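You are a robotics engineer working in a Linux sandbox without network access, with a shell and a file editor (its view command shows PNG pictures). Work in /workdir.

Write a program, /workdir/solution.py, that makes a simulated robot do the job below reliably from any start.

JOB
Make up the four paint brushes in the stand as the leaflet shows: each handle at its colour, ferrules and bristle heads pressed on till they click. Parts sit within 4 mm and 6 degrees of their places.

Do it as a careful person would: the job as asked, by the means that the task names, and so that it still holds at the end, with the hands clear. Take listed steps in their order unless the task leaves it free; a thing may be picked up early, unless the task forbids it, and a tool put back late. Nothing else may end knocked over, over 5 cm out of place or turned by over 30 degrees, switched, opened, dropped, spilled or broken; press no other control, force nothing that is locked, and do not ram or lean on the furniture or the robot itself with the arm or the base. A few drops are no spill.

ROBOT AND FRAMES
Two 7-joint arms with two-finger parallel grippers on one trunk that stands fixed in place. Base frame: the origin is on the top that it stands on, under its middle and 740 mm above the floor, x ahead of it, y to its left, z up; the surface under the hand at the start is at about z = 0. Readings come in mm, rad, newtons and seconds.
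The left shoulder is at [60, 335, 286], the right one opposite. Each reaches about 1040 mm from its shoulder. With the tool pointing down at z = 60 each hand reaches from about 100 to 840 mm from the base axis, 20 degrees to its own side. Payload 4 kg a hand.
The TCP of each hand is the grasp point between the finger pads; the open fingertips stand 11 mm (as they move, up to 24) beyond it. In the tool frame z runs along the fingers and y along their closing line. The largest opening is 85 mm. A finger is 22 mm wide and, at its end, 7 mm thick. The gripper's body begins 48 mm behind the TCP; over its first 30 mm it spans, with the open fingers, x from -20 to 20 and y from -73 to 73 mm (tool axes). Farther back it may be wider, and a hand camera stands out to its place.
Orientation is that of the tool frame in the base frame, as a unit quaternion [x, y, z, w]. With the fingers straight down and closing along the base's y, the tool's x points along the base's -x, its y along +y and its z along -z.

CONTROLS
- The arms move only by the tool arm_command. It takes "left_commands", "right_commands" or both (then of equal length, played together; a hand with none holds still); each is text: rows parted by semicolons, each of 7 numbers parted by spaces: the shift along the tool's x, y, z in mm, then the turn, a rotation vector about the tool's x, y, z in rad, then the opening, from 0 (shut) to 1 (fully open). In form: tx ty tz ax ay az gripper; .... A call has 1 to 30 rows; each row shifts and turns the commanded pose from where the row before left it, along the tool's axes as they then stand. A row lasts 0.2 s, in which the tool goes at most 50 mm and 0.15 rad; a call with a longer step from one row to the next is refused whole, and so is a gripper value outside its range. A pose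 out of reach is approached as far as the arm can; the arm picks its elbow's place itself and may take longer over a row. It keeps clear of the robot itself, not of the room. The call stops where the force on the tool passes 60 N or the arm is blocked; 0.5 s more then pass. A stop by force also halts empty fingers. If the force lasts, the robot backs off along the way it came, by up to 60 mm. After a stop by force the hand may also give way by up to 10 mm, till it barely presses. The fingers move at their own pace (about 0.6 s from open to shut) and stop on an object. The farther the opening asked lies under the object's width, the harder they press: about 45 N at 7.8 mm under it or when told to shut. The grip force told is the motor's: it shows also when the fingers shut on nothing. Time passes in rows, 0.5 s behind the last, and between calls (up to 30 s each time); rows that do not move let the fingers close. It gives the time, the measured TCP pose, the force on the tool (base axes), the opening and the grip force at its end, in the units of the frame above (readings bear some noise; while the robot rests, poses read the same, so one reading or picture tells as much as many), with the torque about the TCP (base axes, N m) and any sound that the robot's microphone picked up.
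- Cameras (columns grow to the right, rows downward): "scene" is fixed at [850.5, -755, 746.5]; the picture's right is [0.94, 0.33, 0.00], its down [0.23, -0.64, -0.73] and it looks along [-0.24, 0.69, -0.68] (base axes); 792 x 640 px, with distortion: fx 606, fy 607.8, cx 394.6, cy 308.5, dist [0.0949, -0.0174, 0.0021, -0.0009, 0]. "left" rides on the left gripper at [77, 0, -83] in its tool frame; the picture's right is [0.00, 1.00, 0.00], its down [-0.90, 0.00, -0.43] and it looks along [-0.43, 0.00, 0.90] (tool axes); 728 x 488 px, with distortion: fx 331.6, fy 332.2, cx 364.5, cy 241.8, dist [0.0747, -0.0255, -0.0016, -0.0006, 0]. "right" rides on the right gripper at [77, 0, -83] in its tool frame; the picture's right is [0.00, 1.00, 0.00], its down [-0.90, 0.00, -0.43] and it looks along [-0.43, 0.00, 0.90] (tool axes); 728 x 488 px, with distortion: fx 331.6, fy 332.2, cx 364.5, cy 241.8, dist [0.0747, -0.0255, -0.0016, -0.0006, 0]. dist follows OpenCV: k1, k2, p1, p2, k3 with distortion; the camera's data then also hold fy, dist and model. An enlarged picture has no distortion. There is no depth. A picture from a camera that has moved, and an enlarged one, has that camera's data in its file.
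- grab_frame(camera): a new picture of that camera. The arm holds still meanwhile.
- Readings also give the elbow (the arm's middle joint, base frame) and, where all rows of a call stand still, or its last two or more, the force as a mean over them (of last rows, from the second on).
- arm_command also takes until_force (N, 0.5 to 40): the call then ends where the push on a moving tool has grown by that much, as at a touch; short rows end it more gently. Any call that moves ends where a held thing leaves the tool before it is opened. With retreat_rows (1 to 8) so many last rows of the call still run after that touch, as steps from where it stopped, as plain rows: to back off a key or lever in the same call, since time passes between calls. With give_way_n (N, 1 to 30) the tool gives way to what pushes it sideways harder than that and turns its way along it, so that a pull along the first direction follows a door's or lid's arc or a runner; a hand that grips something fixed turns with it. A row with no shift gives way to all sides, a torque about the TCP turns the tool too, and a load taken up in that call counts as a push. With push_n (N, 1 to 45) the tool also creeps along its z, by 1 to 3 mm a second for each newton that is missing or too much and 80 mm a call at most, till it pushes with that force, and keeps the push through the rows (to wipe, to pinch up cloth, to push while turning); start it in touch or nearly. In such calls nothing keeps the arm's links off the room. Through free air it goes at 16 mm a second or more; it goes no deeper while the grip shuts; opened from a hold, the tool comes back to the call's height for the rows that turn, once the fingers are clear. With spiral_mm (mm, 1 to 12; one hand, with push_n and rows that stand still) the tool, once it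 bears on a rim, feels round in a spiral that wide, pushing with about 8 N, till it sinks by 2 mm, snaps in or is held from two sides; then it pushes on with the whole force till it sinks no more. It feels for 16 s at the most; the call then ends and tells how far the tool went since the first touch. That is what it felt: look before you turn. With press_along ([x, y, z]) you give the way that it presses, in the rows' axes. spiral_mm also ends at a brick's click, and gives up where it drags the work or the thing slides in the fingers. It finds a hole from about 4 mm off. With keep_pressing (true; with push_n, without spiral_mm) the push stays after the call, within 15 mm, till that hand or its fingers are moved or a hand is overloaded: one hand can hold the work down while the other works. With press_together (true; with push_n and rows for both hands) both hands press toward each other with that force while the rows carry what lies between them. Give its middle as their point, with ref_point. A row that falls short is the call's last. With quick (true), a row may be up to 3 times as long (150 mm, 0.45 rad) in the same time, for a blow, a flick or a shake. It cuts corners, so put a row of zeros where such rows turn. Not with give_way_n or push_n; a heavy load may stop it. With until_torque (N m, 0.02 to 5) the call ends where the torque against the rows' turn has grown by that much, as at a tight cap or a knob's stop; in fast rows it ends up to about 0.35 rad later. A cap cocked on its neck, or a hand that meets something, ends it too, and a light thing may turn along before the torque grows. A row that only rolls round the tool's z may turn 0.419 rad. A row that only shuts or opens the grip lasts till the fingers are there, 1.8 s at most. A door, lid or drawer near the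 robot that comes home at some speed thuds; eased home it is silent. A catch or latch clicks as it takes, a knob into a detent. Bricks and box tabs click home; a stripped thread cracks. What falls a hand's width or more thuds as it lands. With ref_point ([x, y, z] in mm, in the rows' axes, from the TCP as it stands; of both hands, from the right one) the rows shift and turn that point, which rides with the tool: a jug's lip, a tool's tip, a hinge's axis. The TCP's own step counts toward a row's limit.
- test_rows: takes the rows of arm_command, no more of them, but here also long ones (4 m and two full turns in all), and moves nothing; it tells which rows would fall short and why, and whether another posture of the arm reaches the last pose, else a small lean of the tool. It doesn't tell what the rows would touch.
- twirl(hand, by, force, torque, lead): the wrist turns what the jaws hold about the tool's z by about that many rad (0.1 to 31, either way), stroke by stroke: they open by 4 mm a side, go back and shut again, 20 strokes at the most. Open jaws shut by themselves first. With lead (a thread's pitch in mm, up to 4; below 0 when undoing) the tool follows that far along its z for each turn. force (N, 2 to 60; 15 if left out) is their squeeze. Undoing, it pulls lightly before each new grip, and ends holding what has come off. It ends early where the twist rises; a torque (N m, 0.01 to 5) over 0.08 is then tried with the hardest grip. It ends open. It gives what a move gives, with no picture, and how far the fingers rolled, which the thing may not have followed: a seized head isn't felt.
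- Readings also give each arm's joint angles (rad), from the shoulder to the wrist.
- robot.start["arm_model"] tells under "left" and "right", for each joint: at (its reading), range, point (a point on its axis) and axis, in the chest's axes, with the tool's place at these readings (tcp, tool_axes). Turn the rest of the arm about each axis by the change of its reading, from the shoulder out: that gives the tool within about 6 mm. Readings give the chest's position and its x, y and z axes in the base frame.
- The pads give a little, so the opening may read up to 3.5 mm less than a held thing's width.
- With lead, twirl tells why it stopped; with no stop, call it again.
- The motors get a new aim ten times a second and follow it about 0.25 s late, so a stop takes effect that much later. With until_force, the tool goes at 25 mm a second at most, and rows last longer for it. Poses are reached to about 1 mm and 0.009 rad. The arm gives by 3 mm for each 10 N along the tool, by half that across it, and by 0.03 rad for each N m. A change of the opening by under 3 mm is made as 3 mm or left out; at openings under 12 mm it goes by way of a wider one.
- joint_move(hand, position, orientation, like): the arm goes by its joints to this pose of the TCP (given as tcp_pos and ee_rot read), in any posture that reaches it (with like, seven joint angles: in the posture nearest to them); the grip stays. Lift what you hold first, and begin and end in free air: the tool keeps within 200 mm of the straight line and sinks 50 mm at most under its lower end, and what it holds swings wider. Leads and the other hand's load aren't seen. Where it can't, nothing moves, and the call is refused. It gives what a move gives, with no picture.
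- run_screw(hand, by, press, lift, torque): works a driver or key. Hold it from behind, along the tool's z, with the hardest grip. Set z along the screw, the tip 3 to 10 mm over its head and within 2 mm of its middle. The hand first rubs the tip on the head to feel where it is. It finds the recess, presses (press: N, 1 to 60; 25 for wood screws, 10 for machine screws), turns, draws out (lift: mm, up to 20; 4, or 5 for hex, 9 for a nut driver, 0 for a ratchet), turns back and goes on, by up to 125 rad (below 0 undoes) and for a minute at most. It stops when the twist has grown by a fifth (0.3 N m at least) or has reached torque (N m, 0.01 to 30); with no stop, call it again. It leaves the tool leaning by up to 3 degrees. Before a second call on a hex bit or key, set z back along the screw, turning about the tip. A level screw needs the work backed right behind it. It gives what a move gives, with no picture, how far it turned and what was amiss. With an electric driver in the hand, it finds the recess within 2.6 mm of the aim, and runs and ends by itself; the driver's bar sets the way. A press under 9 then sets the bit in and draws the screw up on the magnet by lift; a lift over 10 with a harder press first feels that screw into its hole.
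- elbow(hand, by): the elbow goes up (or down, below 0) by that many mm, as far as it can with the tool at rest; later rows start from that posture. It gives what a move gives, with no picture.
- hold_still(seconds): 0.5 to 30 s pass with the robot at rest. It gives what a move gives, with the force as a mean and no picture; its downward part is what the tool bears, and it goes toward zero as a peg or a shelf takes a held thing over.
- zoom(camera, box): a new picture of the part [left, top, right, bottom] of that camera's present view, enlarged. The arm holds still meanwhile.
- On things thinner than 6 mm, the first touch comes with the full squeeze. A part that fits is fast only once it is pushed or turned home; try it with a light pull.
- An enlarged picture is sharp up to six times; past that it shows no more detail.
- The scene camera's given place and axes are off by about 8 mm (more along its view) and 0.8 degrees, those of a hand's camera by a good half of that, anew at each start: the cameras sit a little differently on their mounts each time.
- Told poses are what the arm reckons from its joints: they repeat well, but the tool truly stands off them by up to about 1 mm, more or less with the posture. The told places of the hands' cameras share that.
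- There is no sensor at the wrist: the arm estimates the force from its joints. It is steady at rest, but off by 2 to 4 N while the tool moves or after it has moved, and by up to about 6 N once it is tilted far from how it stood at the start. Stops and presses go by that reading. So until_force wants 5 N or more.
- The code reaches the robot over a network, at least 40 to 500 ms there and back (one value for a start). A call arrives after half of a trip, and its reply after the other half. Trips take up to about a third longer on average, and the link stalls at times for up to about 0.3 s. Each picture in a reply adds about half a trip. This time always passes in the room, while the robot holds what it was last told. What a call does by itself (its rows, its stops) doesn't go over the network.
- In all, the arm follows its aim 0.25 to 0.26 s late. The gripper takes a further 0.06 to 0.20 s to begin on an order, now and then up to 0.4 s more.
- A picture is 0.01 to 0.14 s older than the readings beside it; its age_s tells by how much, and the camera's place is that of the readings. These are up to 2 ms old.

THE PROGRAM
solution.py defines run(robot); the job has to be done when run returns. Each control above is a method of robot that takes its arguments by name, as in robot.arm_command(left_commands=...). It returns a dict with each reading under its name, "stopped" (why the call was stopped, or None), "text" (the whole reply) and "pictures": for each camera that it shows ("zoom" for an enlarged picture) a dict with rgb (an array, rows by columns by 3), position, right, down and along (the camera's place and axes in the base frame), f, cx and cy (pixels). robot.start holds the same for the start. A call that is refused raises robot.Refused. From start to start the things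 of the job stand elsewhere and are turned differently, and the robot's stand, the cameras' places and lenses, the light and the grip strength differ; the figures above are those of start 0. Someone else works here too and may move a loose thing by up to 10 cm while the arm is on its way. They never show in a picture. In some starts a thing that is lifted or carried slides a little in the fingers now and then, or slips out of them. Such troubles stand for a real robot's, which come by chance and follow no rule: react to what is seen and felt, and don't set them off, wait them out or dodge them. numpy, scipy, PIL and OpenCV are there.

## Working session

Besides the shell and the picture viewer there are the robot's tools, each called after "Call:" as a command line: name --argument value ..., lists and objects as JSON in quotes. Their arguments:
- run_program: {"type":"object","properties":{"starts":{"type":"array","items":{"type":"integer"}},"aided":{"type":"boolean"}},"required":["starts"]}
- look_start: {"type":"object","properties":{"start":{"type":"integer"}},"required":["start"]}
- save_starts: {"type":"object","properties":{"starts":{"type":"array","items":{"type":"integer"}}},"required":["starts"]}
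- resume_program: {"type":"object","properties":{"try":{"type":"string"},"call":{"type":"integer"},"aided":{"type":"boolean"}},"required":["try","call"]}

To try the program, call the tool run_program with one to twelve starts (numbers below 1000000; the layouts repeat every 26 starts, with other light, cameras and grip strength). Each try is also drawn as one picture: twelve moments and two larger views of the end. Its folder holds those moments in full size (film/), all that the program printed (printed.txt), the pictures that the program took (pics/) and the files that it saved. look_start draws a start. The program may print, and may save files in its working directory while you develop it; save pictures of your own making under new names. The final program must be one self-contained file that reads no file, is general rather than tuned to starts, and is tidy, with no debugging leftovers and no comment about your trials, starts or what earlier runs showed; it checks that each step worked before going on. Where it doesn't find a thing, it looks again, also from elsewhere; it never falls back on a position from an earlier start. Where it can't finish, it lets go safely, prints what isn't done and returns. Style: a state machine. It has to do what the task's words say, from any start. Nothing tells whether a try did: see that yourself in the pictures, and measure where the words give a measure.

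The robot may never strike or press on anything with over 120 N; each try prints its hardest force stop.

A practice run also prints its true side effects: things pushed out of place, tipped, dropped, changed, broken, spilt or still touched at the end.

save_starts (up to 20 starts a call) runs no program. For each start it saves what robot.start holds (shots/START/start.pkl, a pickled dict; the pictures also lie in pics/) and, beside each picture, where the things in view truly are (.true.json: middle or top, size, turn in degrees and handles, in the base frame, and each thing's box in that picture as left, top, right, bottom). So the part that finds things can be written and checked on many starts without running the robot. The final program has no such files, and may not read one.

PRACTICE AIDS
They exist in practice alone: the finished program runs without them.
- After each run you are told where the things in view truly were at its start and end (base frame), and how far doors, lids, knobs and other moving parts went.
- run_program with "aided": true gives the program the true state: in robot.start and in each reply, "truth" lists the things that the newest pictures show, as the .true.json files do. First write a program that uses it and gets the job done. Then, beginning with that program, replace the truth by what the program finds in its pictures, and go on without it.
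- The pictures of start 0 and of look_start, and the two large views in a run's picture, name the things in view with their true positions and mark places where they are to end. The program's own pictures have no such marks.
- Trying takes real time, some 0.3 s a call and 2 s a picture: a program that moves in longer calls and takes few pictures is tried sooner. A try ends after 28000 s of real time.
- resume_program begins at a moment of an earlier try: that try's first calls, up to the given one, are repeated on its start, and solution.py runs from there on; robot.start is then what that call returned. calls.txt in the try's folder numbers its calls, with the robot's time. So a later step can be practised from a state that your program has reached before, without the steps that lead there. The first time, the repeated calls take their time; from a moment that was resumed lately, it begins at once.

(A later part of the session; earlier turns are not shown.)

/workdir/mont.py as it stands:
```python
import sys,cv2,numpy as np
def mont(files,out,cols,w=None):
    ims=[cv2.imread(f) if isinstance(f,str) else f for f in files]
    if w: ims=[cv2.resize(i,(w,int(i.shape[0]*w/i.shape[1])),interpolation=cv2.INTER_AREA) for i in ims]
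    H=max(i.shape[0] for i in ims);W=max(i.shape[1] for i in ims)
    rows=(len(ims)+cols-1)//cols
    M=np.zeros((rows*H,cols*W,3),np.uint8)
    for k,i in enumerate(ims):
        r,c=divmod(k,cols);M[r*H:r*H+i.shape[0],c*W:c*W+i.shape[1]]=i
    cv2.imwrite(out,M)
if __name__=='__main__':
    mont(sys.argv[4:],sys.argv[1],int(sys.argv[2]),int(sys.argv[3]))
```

```bash
cd /workdir && cat src/d_arm.py src/e_bench.py
```

```text
# ---------------------------------------------------------------- the arms

class Trouble(Exception):
    """A step did not work; the state machine makes things safe and tries again."""


class Chain:
    """The kinematics of one arm."""

    SWIVELS = np.radians(np.arange(-50, 51, 10))

    def __init__(self, model, chest):
        self.points, self.axes = [], []
        undo = chest
        for point, axis, angle in zip(model["point"], model["axis"], model["at"]):
            axis = unit(np.array(axis))
            self.points.append(moved(undo, point))
            self.axes.append(undo[:3, :3] @ axis)
            undo = undo @ self.about(np.array(point), axis, -angle)
        self.zero = undo @ pose(np.array(model["tool_axes"]).T, model["tcp"])
        self.signs = np.sign([axis[1] + axis[2] for axis in self.axes])
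        self.limits = np.array(model["range"])
        self.shoulder = np.r_[self.points[0][:2], self.points[1][2]]
        self.upper, self.fore, self.hand = np.diff([self.points[k][2] for k in (1, 3, 5)] + [self.zero[2, 3]])

    @staticmethod
    def about(point, axis, angle):
        spin = rotation(axis * angle)
        return pose(spin, point - spin @ point)

    def forward(self, joints):
        """The tool's pose and the elbow's place."""
        total = np.eye(4)
        for k in range(7):
            if k == 3:
                elbow = moved(total, self.points[3])
            total = total @ self.about(self.points[k], self.axes[k], joints[k])
        return total @ self.zero, elbow

    def links(self, tool, elbow):
        """Boxes round the upper arm and the forearm."""
        wrist = moved(tool, -self.hand * Z)
        boxes = Boxes.of()
        for a, b in ((self.shoulder + 0.3 * (elbow - self.shoulder), elbow), (elbow, wrist)):
            boxes += Boxes.of((-46, 46, -46, 46, -40, norm(b - a) + 40)).at(frame(b - a, np.cross(b - a, Z + 0.01), a))
        return boxes

    def posture(self, tool):
        """(cost, joints) of the easiest elbow-up posture that gives this pose, or None."""
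        to_wrist = moved(tool, -self.hand * Z) - self.shoulder
        cosine = (to_wrist @ to_wrist - self.upper ** 2 - self.fore ** 2) / (2 * self.upper * self.fore)
        if not np.cos(self.limits[3, 1] - 0.06) < cosine < np.cos(0.3):
            return None
        bend, line = np.arccos(cosine), unit(to_wrist)
        up = unit(Z - line * line[2])
        out = np.outer(np.cos(self.SWIVELS), up) + np.outer(np.sin(self.SWIVELS), np.cross(line, up))
        raised = np.arctan2(self.fore * np.sin(bend), self.upper + self.fore * cosine)
        z, y = line * np.cos(raised) + out * np.sin(raised), np.cross(out, line)
        upper = np.stack([np.cross(y, z), y, z], axis=2)
        wrist = (upper @ rotation(bend * Y)).transpose(0, 2, 1) @ tool[:3, :3] @ self.zero[:3, :3].T
        ahead, back = self.euler(upper, 1), self.euler(upper, -1)
        shoulder = np.where(np.abs(ahead[:, 2:]) < np.pi / 2, ahead, back)
        joints = np.column_stack([shoulder, np.full(len(out), bend), self.euler(wrist, 1)]) * self.signs
        room = np.delete(np.minimum(joints - self.limits[:, 0], self.limits[:, 1] - joints), 3, axis=1).min(1)
        cost = (np.abs(self.SWIVELS) + 3 * np.maximum(0, 0.4 - room) + 3 * np.maximum(0, 0.5 - joints[:, 5])
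                + 3 * max(0, 0.6 - bend, bend - 2.3) + 0.1 * np.abs(joints[:, 6]))
        cost[(room < 0.08) | (joints[:, 5] < 0.2) | (np.abs(joints[:, 4]) > 2.3)] = np.inf
        best = cost.argmin()
        return (cost[best], joints[best]) if np.isfinite(cost[best]) else None

    @staticmethod
    def euler(turns, branch):
        """Angles about z, y and z again."""
        return np.column_stack([np.arctan2(branch * turns[:, 1, 2], branch * turns[:, 0, 2]),
                                branch * np.arccos(np.clip(turns[:, 2, 2], -1, 1)),
                                np.arctan2(branch * turns[:, 2, 1], -branch * turns[:, 2, 0])])

    def effort(self, *tools):
        """The cost of going through these nearby poses in one posture; infinite if out of reach."""
        postures = []
        for tool in tools:
            postures.append(self.posture(tool))
            if postures[-1] is None or abs(postures[-1][1][6] - postures[0][1][6]) > 1.5:
                return np.inf
        return max(cost for cost, _ in postures)


FULL_OPENING = 85.0


def tip_reach(opening):
    """How far the fingertips stand beyond the TCP."""
    return np.sqrt(57.5 ** 2 - (opening / 2 - 5.5) ** 2) - 33


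@lru_cache(maxsize=None)
def finger_boxes(opening):
    tip, pad = tip_reach(opening), opening / 2
    pieces = ((11, 7, 38, 0), (9, 13, 40, 6), (15, 31, 64, 36))
    return Boxes.of(*[(-half, half, side * pad, side * (pad + thick), tip - rear, tip - front)
                      for side in (-1, 1) for half, thick, rear, front in pieces])


HAND_BODY = Boxes.of((-20, 20, -73, 73, -92, -44), (-38, 38, -42, 42, -140, -72), (-43, 43, -43, 43, -350, -140),
                     (-58, -35, -17, 17, -130, -78), (66, 104, -14, 14, -120, -74), (35, 76, -46, 46, -168, -118))


def hand_boxes(opening):
    return finger_boxes(round(opening)) + HAND_BODY


class Arm:
    """One arm with its gripper: its readings and its plain moves."""

    def __init__(self, robot, name):
        start = robot.start
        self.robot, self.name = robot, name
        self.side = 1 if name == "left" else -1
        self.chain = Chain(start["arm_model"][name], pose(np.array(start["chest axes"]).T, start["chest position"]))
        self.load = None
        self.grip = None
        self.read(start)
        self.asked = FULL_OPENING
        self.camera = Camera(robot, name, self)

    def read(self, reply):
        """Take over the readings of a reply; the load rides along, at `grip` in the tool frame."""
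        get = lambda key: reply[f"{self.name}_{key}"]
        self.tool = pose(Rotation.from_quat(get("ee_rot")).as_matrix(), get("tcp_pos"))
        self.joints, self.elbow = np.array(get("joint angles")), np.array(get("elbow"))
        self.force, self.opening = np.array(get("contact_force")), get("width")
        if self.load:
            self.load.pose = self.tool @ self.grip
        dev_reply(self, reply)  #DEV
        return reply

    def boxes(self):
        return hand_boxes(self.opening).at(self.tool) + self.chain.links(self.tool, self.elbow)

    def own_blockers(self):
        """The pieces of the hand that its own camera has in front of it."""
        return (finger_boxes(int(self.opening + 1.5)) + Boxes.of((-20, 20, -73, 73, -92, -44))).at(self.tool)

    def send(self, steps, **options):
        """Play rows, in as many calls as they need; returns the last reply."""
        for first in range(0, len(steps), 30):
            rows = (" ".join(f"{value:.5f}" for value in (*step, self.asked / FULL_OPENING))
                    for step in steps[first:first + 30])
            reply = self.read(self.robot.arm_command(**{f"{self.name}_commands": ";".join(rows)}, **options))
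            if reply["stopped"]:
                break
        if self.load and self.opening < 4:
            raise Trouble(f"the {self.load.name} slipped out of the {self.name} hand")
        return reply

    def steps_along(self, poses, pace):
        """Rows from the present pose through the given ones, easing in and out."""
        poses = [self.tool, *poses]
        legs = [to_step(inv(a) @ b) for a, b in zip(poses, poses[1:])]
        marks = np.cumsum([0] + [max(norm(leg[:3]) / pace, norm(leg[3:]) / 0.14, 1e-6) for leg in legs])
        count = int(np.ceil(marks[-1] + 1.2)) if marks[-1] > 0.2 else 1
        speeds = np.ones(count)
        speeds[0], speeds[-1] = 0.5, 0.3
        places = np.interp(np.cumsum(speeds) / speeds.sum() * marks[-1], marks, np.arange(len(poses)))
        legs_at = np.minimum(places.astype(int), len(legs) - 1)
        way = [self.tool] + [poses[k] @ from_step(legs[k] * (place - k)) for k, place in zip(legs_at, places)]
        return [to_step(inv(a) @ b) for a, b in zip(way, way[1:])]

    def move(self, *poses, pace=45.0):
        """Go through free air by way of these poses."""
        reply = self.send(self.steps_along(poses, pace) + [np.zeros(6)])
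        if reply["stopped"]:
            raise Trouble(f"the {self.name} arm was stopped: {reply['stopped']}")

    def settle(self, goal, tolerance=0.4):
        """Go to a nearby pose and trim what is left over."""
        for _ in range(3):
            left = to_step(inv(self.tool) @ goal)
            if norm(left[:3]) < tolerance and norm(left[3:]) < tolerance / 80:
                return
            self.move(goal, pace=25.0)
        if norm(self.tool[:3, 3] - goal[:3, 3]) > 3:
            raise Trouble(f"the {self.name} hand did not get to its place")

    def feel(self, goal, force, pace=5.0):
        """Go straight toward a pose until something is touched; returns the distance left."""
        self.send(self.steps_along([goal], pace), until_force=force)
        return norm(goal[:3, 3] - self.tool[:3, 3])

    def press_down(self, force, rows=6):
        down = self.tool[:3, :3].T @ -Z
        return self.send([np.zeros(6)] * rows, push_n=force, press_along=down.tolist())

    def set_jaws(self, opening):
        opening = float(np.clip(opening, 0, FULL_OPENING))
        if opening != self.asked or abs(opening - self.opening) > 3:
            self.asked = opening
            self.send([np.zeros(6)])

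    def release(self, opening):
        self.load = None
        self.set_jaws(opening)

    def take_posture(self, goal, joints):
        """Go to a pose in the given posture, if the arm finds a way of its own."""
        try:
            self.read(self.robot.joint_move(hand=self.name, position=goal[:3, 3].tolist(), like=joints.tolist(),
                                            orientation=Rotation.from_matrix(goal[:3, :3]).as_quat().tolist()))
        except self.robot.Refused:
            return False
        return True



# ---------------------------------------------------------------- what is known of the bench

HALF_ROLL = turn(Z, 180)


class Bench:
    """The arms, the cameras and where everything was last seen."""

    def __init__(self, robot):
        self.arms = [Arm(robot, "left"), Arm(robot, "right")]
        self.scene = Camera(robot, "scene")
        self.cameras = [arm.camera for arm in self.arms] + [self.scene]
        self.parts = make_parts()
        self.board = self.stand = None

    def other(self, arm):
        return self.arms[arm is self.arms[0]]

    def loose_parts(self):
        return [part for part in self.parts if not part.seated and all(arm.load is not part for arm in self.arms)]

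    def place_of(self, part):
        """Where the part belongs when its brush stands straight."""
        return self.stand @ shift(0, SOCKETS[part.colour] + part.offset, part.level) @ turn(Z, 90)

    def seat_of(self, part):
        """Where the part sits home as its carrier now stands."""
        return part.carrier.pose @ shift(part.offset, 0, part.kind.seat) if part.carrier else self.place_of(part)

    def supports(self):
        return (TABLE + BOARD + RACK).at(self.board) + STAND.body.at(self.stand)

    def furniture(self):
        """What the arms' links must clear; until the stand is found, that is anything low."""
        if self.board is None:
            return Boxes.of((120, 1100, -900, 900, 0, 280))
        return LEAFLET_ZONE.at(self.board) + self.supports()

    def part_boxes(self, *but):
        return Boxes.union(part.boxes() for part in self.parts if part.pose is not None and part not in but)

    def obstacles(self, *but):
        """What a hand must clear, the other arm and the given parts aside."""
        walls = Boxes.of() if self.board is None else WALLS.at(self.board)
        return self.furniture() + walls + ROBOT_BASE + self.part_boxes(*but)

    def ground(self, points):
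        boxes = self.supports()
        local = np.einsum("pbi,bij->pbj", points[:, None] - boxes.middles, boxes.axes)
        over = (np.abs(local[..., :2]) < boxes.halves[:, :2]).all(2)
        return (over * (points[:, 2:] - local[..., 2] + boxes.halves[:, 2])).max(1)

    def on_table(self, points):
        front, along, _ = moved(inv(self.board), points).T
        return (front > -190) & (front < 270) & (np.abs(along) < 600)

    def look(self, camera, region=None, doubt=0.01):
        """One camera's view of a region, given as boxes."""
        blockers = Boxes.union(arm.own_blockers() if arm is camera.arm else arm.boxes() for arm in self.arms)
        if self.board is not None:
            blockers += (RACK.grown(-0.7) + LEAFLET_ZONE).at(self.board) + STAND.core.at(self.stand)
        return camera.look(blockers, region and region.corners(4), doubt)

    def views(self, region, arm=None, count=2):
        """Views of a region: the working arm's, which is trusted most, and those of other cameras."""
        views = []
        for camera in sorted(self.cameras, key=lambda camera: (camera.arm is not arm, camera.arm is not None)):
            if len(views) < count and (view := self.look(camera, region, 0.2 if arm and camera.arm is arm else 0.9)):
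                views.append(view)
        return views

    def past_others(self, views, *parts):
        """The views with all parts but these counted as in the way."""
        return [view.behind(self.part_boxes(*parts).grown(-0.8)) for view in views]

    def note_grooves(self, part, views):
        """Turn a ferrule's pose over if its grooves show at the other end."""
        if part.kind is FERRULE:
            part.grooves += groove_sign(part.shape, part.pose, views)
            if part.grooves < 0:
                part.pose, part.grooves = part.pose @ shift(z=part.shape.height) @ turn(Y, 180), -part.grooves

    def track(self, part, views, reach=7):
        """Renew a loose part's pose, or forget it if the part is no longer there."""
        views = self.past_others(views, part)
        found = fit_resting(part.shape, part.pose, views, self.ground, reach)
        dev_fit("track", part, found, views)  #DEV
        part.pose = found.pose if found.merit > FAIR_MERIT else None
        if part.pose is not None:
            self.note_grooves(part, views)
        return part.pose is not None

    def refresh(self, views):
        """Check the loose parts that the views show well, and search for those that are missing."""
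        for part in self.loose_parts():
            if part.pose is not None:
                clear = [view for view in self.past_others(views, part)
                         if view.shows(part.boxes().grown(-2).corners(3)).mean() > 0.7]
                if clear and fit(part.shape, part.pose, clear, spread(0.7, 1), 3).merit < FAIR_MERIT + 0.05:
                    self.track(part, views)
        missing = [part for part in self.loose_parts() if part.pose is None]
        views = [view.behind(self.part_boxes().grown(1)) for view in views]
        for found in search([part.shape for part in missing], views, self.ground, self.on_table):
            if found.boxes().gap(self.part_boxes()) > -4:
                part = next(part for part in missing if part.shape is found.shape and part.pose is None)
                part.pose, part.grooves = found.pose, 0.1
                dev_fit("found", part, found, views)  #DEV
                self.note_grooves(part, views)

    def measure_grip(self, arm, views):
        """Renew where the load sits in the fingers; it may have slid or swung about the closing line."""
        part = arm.load
        views = self.past_others(views, part)
        pads = shift(z=tip_reach(arm.opening) - 7)
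        closing = np.abs(arm.grip[1, :3]) > 0.7
        slack = spread(np.where(closing, 0.4, 3.0), np.where(closing, 4.0, 0.6))
        pivot_z = (inv(arm.grip) @ pads)[2, 3]
        fits = []
        for swing in (0, -7, 7, -15, 15, -25, 25, -37, 37, -50, 50):
            guess = arm.tool @ pads @ turn(Y, swing) @ inv(pads) @ arm.grip
            fits.append(fit(part.shape, guess, views, slack, 8, pivot_z))
            best = max(fits, key=lambda found: found.share)
            if swing >= 0 and best.share > 0.6 - swing / 200:
                break
        dev_fit("grip", part, best, views)  #DEV
        if best.share < 0.3:
            raise Trouble(f"the {part.name} does not show in the {arm.name} hand")
        part.pose = best.pose
        self.note_grooves(part, views)
        arm.grip = inv(arm.tool) @ part.pose

    def measure_seated(self, part, views):
        """Renew the poses of a brush's parts from this one; the brush can lean in its socket."""
        found = fit(part.shape, self.place_of(part), self.past_others(views, part), spread(0.7, (1.5, 1.5, 2.5)), 8,
                    pivot_z=45 - part.level)
        dev_fit("seated", part, found, self.past_others(views, part))  #DEV
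        if found.share < 0.3:
            return False
        lean = found.pose @ inv(self.place_of(part))
        for mate in self.parts:
            if mate.seated and mate.colour == part.colour:
                mate.pose = lean @ self.place_of(mate)
        return True
```

```bash
cd /workdir && cat src/f_planner.py dev/lab.py dev/t10.py
```

```text
# ---------------------------------------------------------------- planning

CLEARANCE = 25.0


@dataclass
class Hold:
    """A way to hold a part: the tool's pose in the part's frame, and the width between the pads."""
    cost: float
    tool: np.ndarray
    width: float


@dataclass
class Grasp:
    """A hold for one arm, with the opening to come in with and the way back to where the tips are clear."""
    cost: float
    arm: Arm
    part: Part
    hold: Hold
    opening: float
    standoff: float

    def tool(self, back=0.0):
        return self.part.pose @ self.hold.tool @ shift(z=-back)


def cheapest(options, extra_cost):
    """The (total cost, option) that is least; options are (cost, ...) tuples. None if none will do."""
    best = None
    for option in sorted(options, key=lambda option: option[0]):
        if best and option[0] >= best[0] - 0.35:
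            break
        total = option[0] + extra_cost(*option[1:])
        if total < (best[0] if best else np.inf):
            best = (total, *option[1:])
    return best


def holds_at(cost, point, down, closing, width, tilts, beyond):
    """Holds that tilt about the closing line through a point, the tips `beyond(tilt)` past it."""
    return [Hold(cost + (tilt / 25) ** 2, shift(*point) @ turn(closing, tilt) @ frame(down, side * closing)
                 @ shift(z=beyond(np.radians(tilt)) - tip_reach(width)), width)
            for tilt in tilts for side in (1, -1)]


def top_holds(part):
    """Holds by the faces from the top end: the ones for seating a part."""
    return [hold for k, height in enumerate(part.kind.top_holds)
            for hold in holds_at(k, (height + 9) * Z, -Z, Y, part.kind.thickness, range(-32, 33, 8), lambda tilt: 9)]


def resting_holds(part):
    """The holds in which a part can be lifted from where it rests."""
    kind, height = part.kind, part.shape.height
    up = max((X, Y, Z, -X, -Y, -Z), key=lambda axis: part.pose[2, :3] @ axis)
    if up[2] > 0:
        return top_holds(part)
    if up[2] < 0:
        return holds_at(0, 10 * Z, Z, X, part.width, (-35, -20, 20, 35), lambda tilt: 8)
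    if up[0]:
        return holds_at(0, up * (part.width / 2 - 10) + 6 * Z, -up, Y, kind.thickness, range(-30, 31, 15), lambda tilt: 8)
    places = [(0.4 * k, z * Z, X, part.width) for k, z in enumerate(kind.side_holds)]
    if kind is not HANDLE:
        length = 34 if kind is FERRULE else 67
        places += [(abs(x) / 30, x * X + height / 2 * Z, Z, length) for x in np.array([0, -1, 1]) * (part.width / 2 - 11)]
    return [hold for cost, point, closing, width in places for gap in (2.0, 4.5)
            for hold in holds_at(cost + 0.3 * (gap - 2), point, -up, closing, width, range(-54, 55, 9),
                                 lambda tilt: (kind.thickness / 2 - gap - 11 * abs(np.sin(tilt))) / np.cos(tilt))]


def is_top_hold(tool):
    return tool[2, 2] < -0.7 and abs(tool[1, 1]) > 0.9


def standoff(part, hold):
    """How far back along the tool the fingertips are clear of the part."""
    return tip_reach(hold.width) + 14 - part.shape.body.at(inv(hold.tool)).corners()[:, 2].min()


class Planner:
    """Chooses grasps, meeting places and ways that the arms can reach and that touch nothing."""

    def __init__(self, bench):
        self.bench = bench

    def arm_boxes(self, arm, tool):
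        """The room that an arm takes with its tool at this pose."""
        _, joints = arm.chain.posture(tool)
        return hand_boxes(FULL_OPENING).at(tool) + arm.chain.links(tool, arm.chain.forward(joints)[1])

    def free_effort(self, arm, tool, obstacles):
        """The cost of a pose in free air."""
        effort = arm.chain.effort(tool)
        return effort if effort < np.inf and hand_boxes(FULL_OPENING).at(tool).gap(obstacles) > CLEARANCE else np.inf

    def hover(self, part):
        """Where a held part is measured before it is seated: above its place, and aside so as not to hide it."""
        return self.bench.place_of(part) @ shift(0, 24 if part.carrier else 0, part.kind.depth + 14)

    def seating(self, arm, part, tool):
        """(cost, roll) of the better of the two ways round to seat a part held in a top hold, or None."""
        place, obstacles = self.bench.place_of(part), self.bench.obstacles(part)

        def effort(roll):
            if hand_boxes(part.kind.thickness).at(place @ roll @ tool).gap(obstacles) < 0.8:
                return np.inf
            return arm.chain.effort(place @ shift(z=-15) @ roll @ tool, self.hover(part) @ shift(z=20) @ roll @ tool)

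        return cheapest([(0, np.eye(4)), (0, HALF_ROLL)], effort) if is_top_hold(tool) else None

    def takeovers(self, taker, part, hold):
        """(cost, hold) for each way in which the taker can take a held part over and seat it."""
        giver = hand_boxes(hold.width).at(hold.tool) + finger_boxes(round(min(hold.width + 12, 85))).at(hold.tool)
        options = []
        for top in top_holds(part):
            gap = hand_boxes(top.width + 14).at(top.tool).gap(giver)
            if gap > 1.2 and HAND_BODY.at(top.tool).gap(giver) > 4 and (seating := self.seating(taker, part, top.tool)):
                options.append((top.cost + seating[0] + max(0, 3 - gap), top))
        return options

    def opening_for(self, part, hold, obstacles):
        """(cost, opening) with which the fingers get round the part best, or None."""
        tool = part.pose @ hold.tool
        supports = self.bench.supports()

        def crowding(opening):
            swept = hand_boxes(hold.width).at(tool) + Boxes.union(
                hand_boxes(opening).at(tool @ shift(z=-back)) for back in (0, 20, 45))
            if swept.gap(supports) < 0.9 or (gap := swept.at(shift(z=5)).gap(obstacles)) < 0.9:
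                return np.inf
            return 0.5 * max(0, 5 - gap)

        return cheapest([(cost, min(hold.width + play, FULL_OPENING)) for cost, play in ((0, 16), (0.5, 9), (1.2, 5))],
                        crowding)

    def grasp(self, part, direct, obstacles=None, near=None):
        """The best grasp of a resting part; if direct, one from which it can be seated without a set-down."""
        obstacles = obstacles or self.bench.obstacles(part)

        def effort(arm, hold):
            tool = part.pose @ hold.tool
            cost = arm.chain.effort(tool, tool @ shift(z=-standoff(part, hold) - 25), shift(z=35) @ tool)
            if cost == np.inf or not (opening := self.opening_for(part, hold, obstacles)):
                return np.inf
            if direct and is_top_hold(hold.tool):
                cost += (self.seating(arm, part, hold.tool) or [np.inf])[0]
            elif direct:
                cost += min((cost for cost, _ in self.takeovers(self.bench.other(arm), part, hold)), default=np.inf)
            return cost + opening[0]

        def detour(arm, hold):
            if not near:
                return 0.0
            return 2.0 if arm is not near else min(2.0, distance(near.tool, part.pose @ hold.tool)[1] / 20)

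        best = cheapest([(hold.cost + detour(arm, hold), arm, hold)
                         for arm in self.bench.arms for hold in resting_holds(part)], effort)
        if not best:
            return None
        cost, arm, hold = best
        return Grasp(cost, arm, part, hold, self.opening_for(part, hold, obstacles)[1], standoff(part, hold))

    def meeting(self, giver, part, hold):
        """(cost, the part's pose, the taker's hold) for a hand-over, low above the board if it can be; or None."""
        bench, taker = self.bench, self.bench.other(giver)
        obstacles = bench.obstacles(part)
        wish = moved(inv(bench.board), (part.middle + bench.place_of(part)[:3, 3]) / 2)[1]
        spots = [(height / 90 + abs(along - wish) / 400 + abs(front - 100) / 100, moved(bench.board, (front, along, height)))
                 for front in (100, 140, 30) for along in range(-240, 241, 80) for height in (105, 150, 220, 320)]
        turns = [(abs(yaw) / 90 + abs(pitch) / 60 + lean / 60, turn(Z, yaw) @ turn(Y, -lean) @ turn(X, pitch))
                 for yaw in range(-66, 67, 22) for pitch in (0, -20, 20) for lean in (0, 20, 40)]
        options = []
        for cost, top in sorted(self.takeovers(taker, part, hold), key=lambda option: option[0])[:2]:
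            ways = hold.tool[:3, 2], top.tool[:3, 2]
            facing = frame(-Z, taker.side * Y) @ inv(frame(ways[0] + ways[1], ways[0] - ways[1], part.shape.height / 2 * Z))
            options += [(cost + spot_cost + turn_cost, spot, turned, facing, top)
                        for spot_cost, spot in spots for turn_cost, turned in turns]

        def effort(spot, turned, facing, top):
            place, cost, links = shift(*spot) @ turned @ facing, 0.0, []
            for arm, held in ((taker, top), (giver, hold)):
                tools = place @ held.tool, place @ held.tool @ shift(z=-standoff(part, held) - 25)
                cost += arm.chain.effort(*tools)
                if cost == np.inf or Boxes.union(hand_boxes(held.width + 14).at(tool) for tool in tools).gap(obstacles) < 18:
                    return np.inf
                links.append(arm.chain.links(*arm.chain.forward(arm.chain.posture(tools[0])[1])))
            clear = min(part.shape.body.at(place).gap(obstacles), links[0].gap(links[1]) - 30,
                        (links[0] + links[1]).gap(bench.furniture()))
            return cost if clear > 18 else np.inf

        best = cheapest(options, effort)
        return best and (best[0], shift(*best[1]) @ best[2] @ best[3], best[4])

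    def set_down_pose(self, arm, part, tool):
        """A free place on the board for a held part, if possible one from which it can be seated; or None."""
        bench = self.bench
        obstacles, others = bench.obstacles(part), bench.part_boxes(part) + RACK.at(bench.board) + STAND.body.at(bench.stand)
        rests = [rest.pose @ roll for rest in part.shape.rests for roll in (np.eye(4), HALF_ROLL)]
        if part.kind is FERRULE:
            rests.append(STANDING @ shift(z=part.shape.height) @ turn(X, 180))
        rest = min(rests, key=lambda rest: (rest @ tool)[2, 2] - 0.45 * abs(rest[2, 1]))
        rest = shift(*-moved(rest, part.shape.height / 2 * Z)[:2]) @ rest
        hand = hand_boxes(min(arm.opening + 12, FULL_OPENING)).at(tool)

        def effort(place):
            if part.shape.body.at(place).gap(others) < 12 or hand.at(shift(z=6) @ place).gap(obstacles) < 4:
                return np.inf
            cost = arm.chain.effort(place @ tool, shift(z=50) @ place @ tool, place @ tool @ shift(z=-70))
            if cost < np.inf:
                grasp = self.grasp(replace(part, pose=place), True, obstacles)
                cost += grasp.cost / 3 if grasp else 6
            return cost

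        places = [bench.board @ shift(front, along) @ turn(Z, yaw) @ rest
                  for front in (92, 130, 20) for along in range(-300, 301, 50) for yaw in range(0, 360, 45)]
        best = cheapest([(norm(place[:2, 3] - (560, 0)) / 100 + distance(place, part.pose)[1] / 200, place)
                         for place in places], effort)

    def viewpoint(self, arm, target, range_, yaw, tilts):
        """A tool pose from which the hand's camera has the target in the free middle of its picture, or None."""
        aim = self.bench.board @ shift(*target) @ turn(Z, yaw) @ frame(-Z, -X)
        inward = unit(np.cross(Z, arm.chain.shoulder - aim[:3, 3])) @ aim[:3, :3]
        options = [(abs(tilt - tilts[0]) / 15, aim @ turn(inward, tilt) @ shift(z=-range_) @ turn(X, -13) @ inv(arm.camera.mount))
                   for tilt in tilts]
        obstacles = self.bench.obstacles()
        best = cheapest(options, lambda tool: self.free_effort(arm, tool, obstacles))

    def parking(self, arm, keep_clear):
        """A pose aside from which the hand's camera sees the stand and which leaves the scene camera's view free."""
        bench = self.bench
        target = moved(bench.stand, 150 * Z)
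        watched = Boxes.of((-10, 10, -170, 170, 70, 250), (-80, 220, -400, 380, 10, 40)).at(bench.board).corners(5)
        obstacles = bench.obstacles(arm.load) + Boxes.of((-80, 200, -250, 250, 0, 700)).at(bench.board)
        options = []
        for eye in itertools.product((240, 330, 420, 510, 600), np.array((300, 380, 460, 540)) * arm.side, (440,)):
            outward = unit((eye - target) * (1, 1, 0))
            down = unit(-Z - 0.35 * outward)
            for roll in (0, -40, 40):
                tool = frame(down, np.cross(down, outward), eye) @ turn(Z, roll) @ shift(*-arm.camera.mount[:3, 3])
                options.append((norm(eye - target) / 300 + abs(roll) / 80, tool))

        def effort(tool):
            cost = self.free_effort(arm, tool, obstacles)
            if cost == np.inf or (boxes := self.arm_boxes(arm, tool)).gap(keep_clear, 100) < 80:
                return np.inf
            return cost + 12 * boxes.hide(watched, bench.scene.pose[:3, 3]).mean()

        best = cheapest(options, effort)

    def route(self, arm, goal):
        """Tool poses along a way in joint space that keeps clear of everything, or None."""
        bench, chain = self.bench, arm.chain
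        start, end = arm.joints, chain.posture(goal)[1]
        errors = inv(chain.forward(start)[0]) @ arm.tool, inv(chain.forward(end)[0]) @ goal
        other = bench.other(arm).boxes()
        obstacles, furniture = bench.obstacles(arm.load) + other, bench.furniture() + other
        hand = hand_boxes(arm.opening) + (arm.load.shape.body.at(arm.grip) if arm.load else Boxes.of())
        ends = np.array([arm.tool[:3, 3], goal[:3, 3]])

        def clearance(tool, elbow):
            gap = min(hand.at(tool).gap(obstacles), chain.links(tool, elbow).gap(furniture))
            if arm.load:
                gap = min(gap, 230 - moved(inv(bench.board), tool[:3, 3])[0])
            return gap

        def tools_along(stops):
            marks = np.r_[0, np.abs(np.diff(stops, axis=0) * (1.5, 1.5, 1, 1.3, 1, 1, 0.5)).max(1).cumsum()] + 1e-6
            shares = np.linspace(0, 1, int(marks[-1] / 0.07) + 3)[1:]
            tools = []
            for share in shares:
                tool, elbow = chain.forward([np.interp(share * marks[-1], marks, column) for column in stops.T])
                tools.append(tool @ between(*errors, share))
                needed = min(CLEARANCE, (at_ends + 0.2 * norm(ends - tool[:3, 3], axis=1)).min())
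                if clearance(tools[-1], elbow) < needed:
                    return None
            return tools

        at_ends = np.array([clearance(arm.tool, chain.forward(start)[1]), clearance(goal, chain.forward(end)[1])])
        at_ends = np.minimum(at_ends - 3, 0.7 * at_ends)
        random = np.random.default_rng(0)
        lift = -np.eye(7)[1] * chain.signs[1]
        low, high = chain.limits[:, 0] + 0.15, chain.limits[:, 1] - 0.1
        low[[3, 5]] = 0.35
        ways = [np.array([start, end])]
        for scatter in np.linspace(0, 0.45, 240):
            shares = np.sort(random.choice((0, 0, 0.3, 0.5, 0.7, 1, 1), 2))[:, None]
            vias = start + shares * (end - start) + random.uniform(0, 0.55, (2, 1)) * lift
            vias += scatter * random.normal(size=(2, 7)) * (1, 0.3, 0, 1, 0, 0.7, 0.7)
            ways.append(np.array([start, *np.clip(vias, low, high), end]))
        ways.sort(key=lambda way: norm(np.diff(way, axis=0)[:, :6], axis=1).sum())
        return next(filter(None, map(tools_along, ways)), None)

import sys,pickle,time,glob,json
sys.path.insert(0,'/workdir')
for f in ('a_geometry','b_shapes','c_vision','d_arm','e_bench','f_planner'): exec(compile(open(f'/workdir/src/{f}.py').read(),f,'exec'))
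from mont import mont
np.set_printoptions(precision=2,suppress=True,linewidth=200)
def told(p): return pose(np.column_stack([p['right'],p['down'],p['along']]),p['position'])
def ortho_fix(T):
    T=T.copy();T[:3,:3]=Rotation.from_matrix(T[:3,:3]).as_matrix();return T
def st(T):
    s=to_step(T);return np.r_[s[:3],np.degrees(s[3:])]
def draw(view,items,scale=1,crop=None):
    im=cv2.resize(view.rgb[...,::-1],None,fx=scale,fy=scale,interpolation=cv2.INTER_CUBIC)
    allp=[]
    for shape,T,col in items:
        e=visible_edges(shape,T,view)[0]
        a=(view.project(moved(T,e['middle']-e['half']*.6))[0]+.5)*scale-.5;b=(view.project(moved(T,e['middle']+e['half']*.6))[0]+.5)*scale-.5
        allp.append(a)
        for p,q in zip(a,b): cv2.line(im,tuple((p*16).round().astype(int)),tuple((q*16).round().astype(int)),col,1,cv2.LINE_AA,4)
    if crop:
        p=np.concatenate(allp)
        if len(p):
            c=(p.min(0)+p.max(0))/2;h=np.ptp(p,axis=0).max()*.62+8
            im=cv2.warpAffine(im,np.array([[1,0,h-c[0]],[0,1,h-c[1]]]).round(),(int(2*h),int(2*h)))
        im=cv2.resize(im,(crop,crop),interpolation=cv2.INTER_AREA)
    return im
def load(s):
    d=pickle.load(open(f'/workdir/runs/011_start{s}/data.pkl','rb'))
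    for x in d['data']:
        bl=Boxes.of()
        for n,(T,e,o) in x['arms'].items(): bl+=(finger_boxes(round(o)) if n==x['cam'] else hand_boxes(o)).at(T)
        x['view']=View(x['pic'],ortho_fix(told(x['pic'])),bl)
    t=[t for t in d['truth'] if t['name']=='brush stand'][0]
    d['B']=shift(*t['centre'][:2])@turn(Z,t['yaw']-90)
    return d
def solve_dims(make,P,free,obs,reach,width,sig=3.0):
    """obs: list of [key,pose,views,slack]; one Gauss-Newton step over dims with poses marginalised."""
    A=np.eye(len(free))/sig**2;b=np.zeros(len(free));cache={};back=[];tot=[0,0]
    for o in obs:
        key,T,views,slack=o
        if key not in cache:
            S=make(P,key);D=[]
            for k in free:
                Q=dict(P);Q[k]+=1e-5;D.append((make(Q,key).edges['middle']-S.edges['middle'])/1e-5)
            cache[key]=S,np.stack(D,2)
        S,D=cache[key]
        sm=[x for v in views if (x:=edge_samples(S,T,T,v,reach))]
        if not sm: continue
        w,J,tg,sg,ch=map(np.concatenate,zip(*sm))
        r=tg[:,BINS];h=w*sg[:,BINS]*np.exp(-.5*(r/width)**2);tot[0]+=h.sum();tot[1]+=w.sum();h=h/4/width**2
        K=np.einsum('ni,nik->nk',J[:,:3],D[ch])
        H=J.T@(J*h[:,None])+np.diag(slack**-2.);C=J.T@(K*h[:,None]);g=J.T@(h*r)
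        A+=K.T@(K*h[:,None])-C.T@inv(H)@C;b+=K.T@(h*r)-C.T@inv(H)@g;back.append((o,H,C,g))
    d=np.linalg.solve(A,b)
    for k,x in zip(free,d): P[k]+=x
    for o,H,C,g in back: o[1]=o[1]@from_step(inv(H)@(g-C@d))
    return tot[0]/tot[1],np.sqrt(np.diag(inv(A)))
def loadcal(s):
    d=load(s);c=pickle.load(open('/workdir/dev/cal.pkl','rb'))[s];d['B']=c['B']
    for x in d['data']: x['view'].pose=x['view'].pose@c[x['cam']]
    return d
def loadfull(s):
    d=loadcal(s);B=d['B'];tint={}
    for x in d['data']:
        v=x['view']
        if x['tag'] in('cal','stand'):
            p=moved(B,[(u,w,9) for u in(-75,65,90) for w in range(-200,201,20)]);p=p[v.shows(p)]
            tint.setdefault(x['cam'],[]).append(np.median(v.sample(v.project(p)[0],2),0))
    for x in d['data']:
        v=x['view'];x['view']=View(x['pic'],v.pose,v.blockers+(STAND.body+RACK).at(B).grown(-1),np.median(tint[x['cam']],0))
    return d
def mkground(B):
    def ground(p):
        G=BOARD+RACK+STAND.body;q=moved(inv(B),p)
        return ((abs(q[:,None,:2]-G.middles[:,:2])<G.halves[:,:2]).all(2)*(G.middles+G.halves)[:,2]).max(1)
    def allowed(p):
        q=moved(inv(B),p);return (abs(q[:,0]-70)<200)&(abs(q[:,1])<520)
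    return ground,allowed
def dev_reply(*a): pass
def dev_fit(*a): pass
def dev_picture(*a): pass
def truth_bench(s):
    class R: start=pickle.load(open(f'/workdir/shots/{s}/start.pkl','rb'))
    b=Bench(R);th={}
    for f in glob.glob(f'/workdir/shots/{s}/pics/*.true.json'):
        for t in json.load(open(f))['things']: th[t['name'],tuple(t['centre'])]=t
    th=list(th.values());t=[t for t in th if t['name']=='brush stand'][0]
    b.board=b.stand=shift(*t['centre'][:2])@turn(Z,t['yaw']-90)
    for p in b.parts:
        c=[t for t in th if all(w in t['name'] for w in p.name.split()[-2:])]
        if not c: continue
        t=c[0];th.remove(t);h=p.shape.height/2
        T=shift(*t['centre'])@turn(Z,t['yaw']+180*(p.kind is HANDLE))@turn(X,t['tilt'])@shift(z=-h)
        p.pose=min(resting_poses(p.shape,T,b.ground),key=lambda T:abs(p.shape.body.at(T).corners()[:,2].max()-t['foot_top_z'][1]))
    return b
exec(open('/workdir/dev/lab.py').read())
for s in map(int,sys.argv[1:]):
    b=truth_bench(s);P=Planner(b);out=[];t0=time.time()
    for p in b.parts:
        if p.pose is None: out.append(p.name+' unseen');p.pose=b.place_of(p);p.seated=True;continue
        g=P.grasp(p,True);txt=''
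        if not g:
            g=P.grasp(p,False)
            if g:
                g.arm.opening=g.hold.width;T=P.set_down_pose(g.arm,p,g.hold.tool);txt='SHIFT %.1f '%g.cost
                if T is None: txt+='NOPLACE';g=None
                else: p.pose=T;g=P.grasp(p,True)
        if g:
            txt+='%s%.1f'%(g.arm.name[0],g.cost)
            if not is_top_hold(g.hold.tool):
                m=P.meeting(g.arm,p,g.hold);txt+=' m%.1f z%d'%(m[0],moved(m[1],Z*p.shape.height/2)[2]) if m else ' NOMEET'
        else: txt+='NONE %s'%moved(inv(b.board),p.middle).round()
        if s<3 or not g or g.cost>3.5 or 'S' in txt or 'NO' in txt: out.append(p.name[:2]+p.name.split()[-1][:2]+' '+txt)
        p.pose=b.place_of(p);p.seated=True
    print(s,'%.0fs'%(time.time()-t0),*out,sep=' | ',flush=True)
```

```bash
cd /workdir && export OPENBLAS_NUM_THREADS=1 && (timeout 550 python dev/t10.py 6 7 8 9 10 11 12 13 14 15 > o1.txt 2>&1 & timeout 550 python dev/t10.py 16 17 18 19 20 21 22 23 24 25 > o2.txt 2>&1; wait); cat o1.txt o2.txt
```

```text
6 | 6s
7 | 9s
8 | 8s
9 | 10s | sehe r3.7 m4.2 z105
10 | 4s | dofe r3.8 m2.3 z105
11 | 11s
12 | 8s
13 | 6s
14 | 11s | sehe r4.8 m4.6 z104
15 | 10s
16 | 5s
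17 | 5s
18 | 7s
19 | 7s
20 | 10s | sehe SHIFT 0.6 l0.2 m2.4 z105
21 | 7s | fihe l4.0 m1.7 z105
22 | 6s
23 | 7s | sehe SHIFT 0.0 l0.3 m1.5 z105
24 | 6s | fihe l4.6 m3.5 z105
25 | 8s | dofe r3.5 m2.9 z105 | sehe SHIFT 0.1 l0.1 m1.9 z105
```

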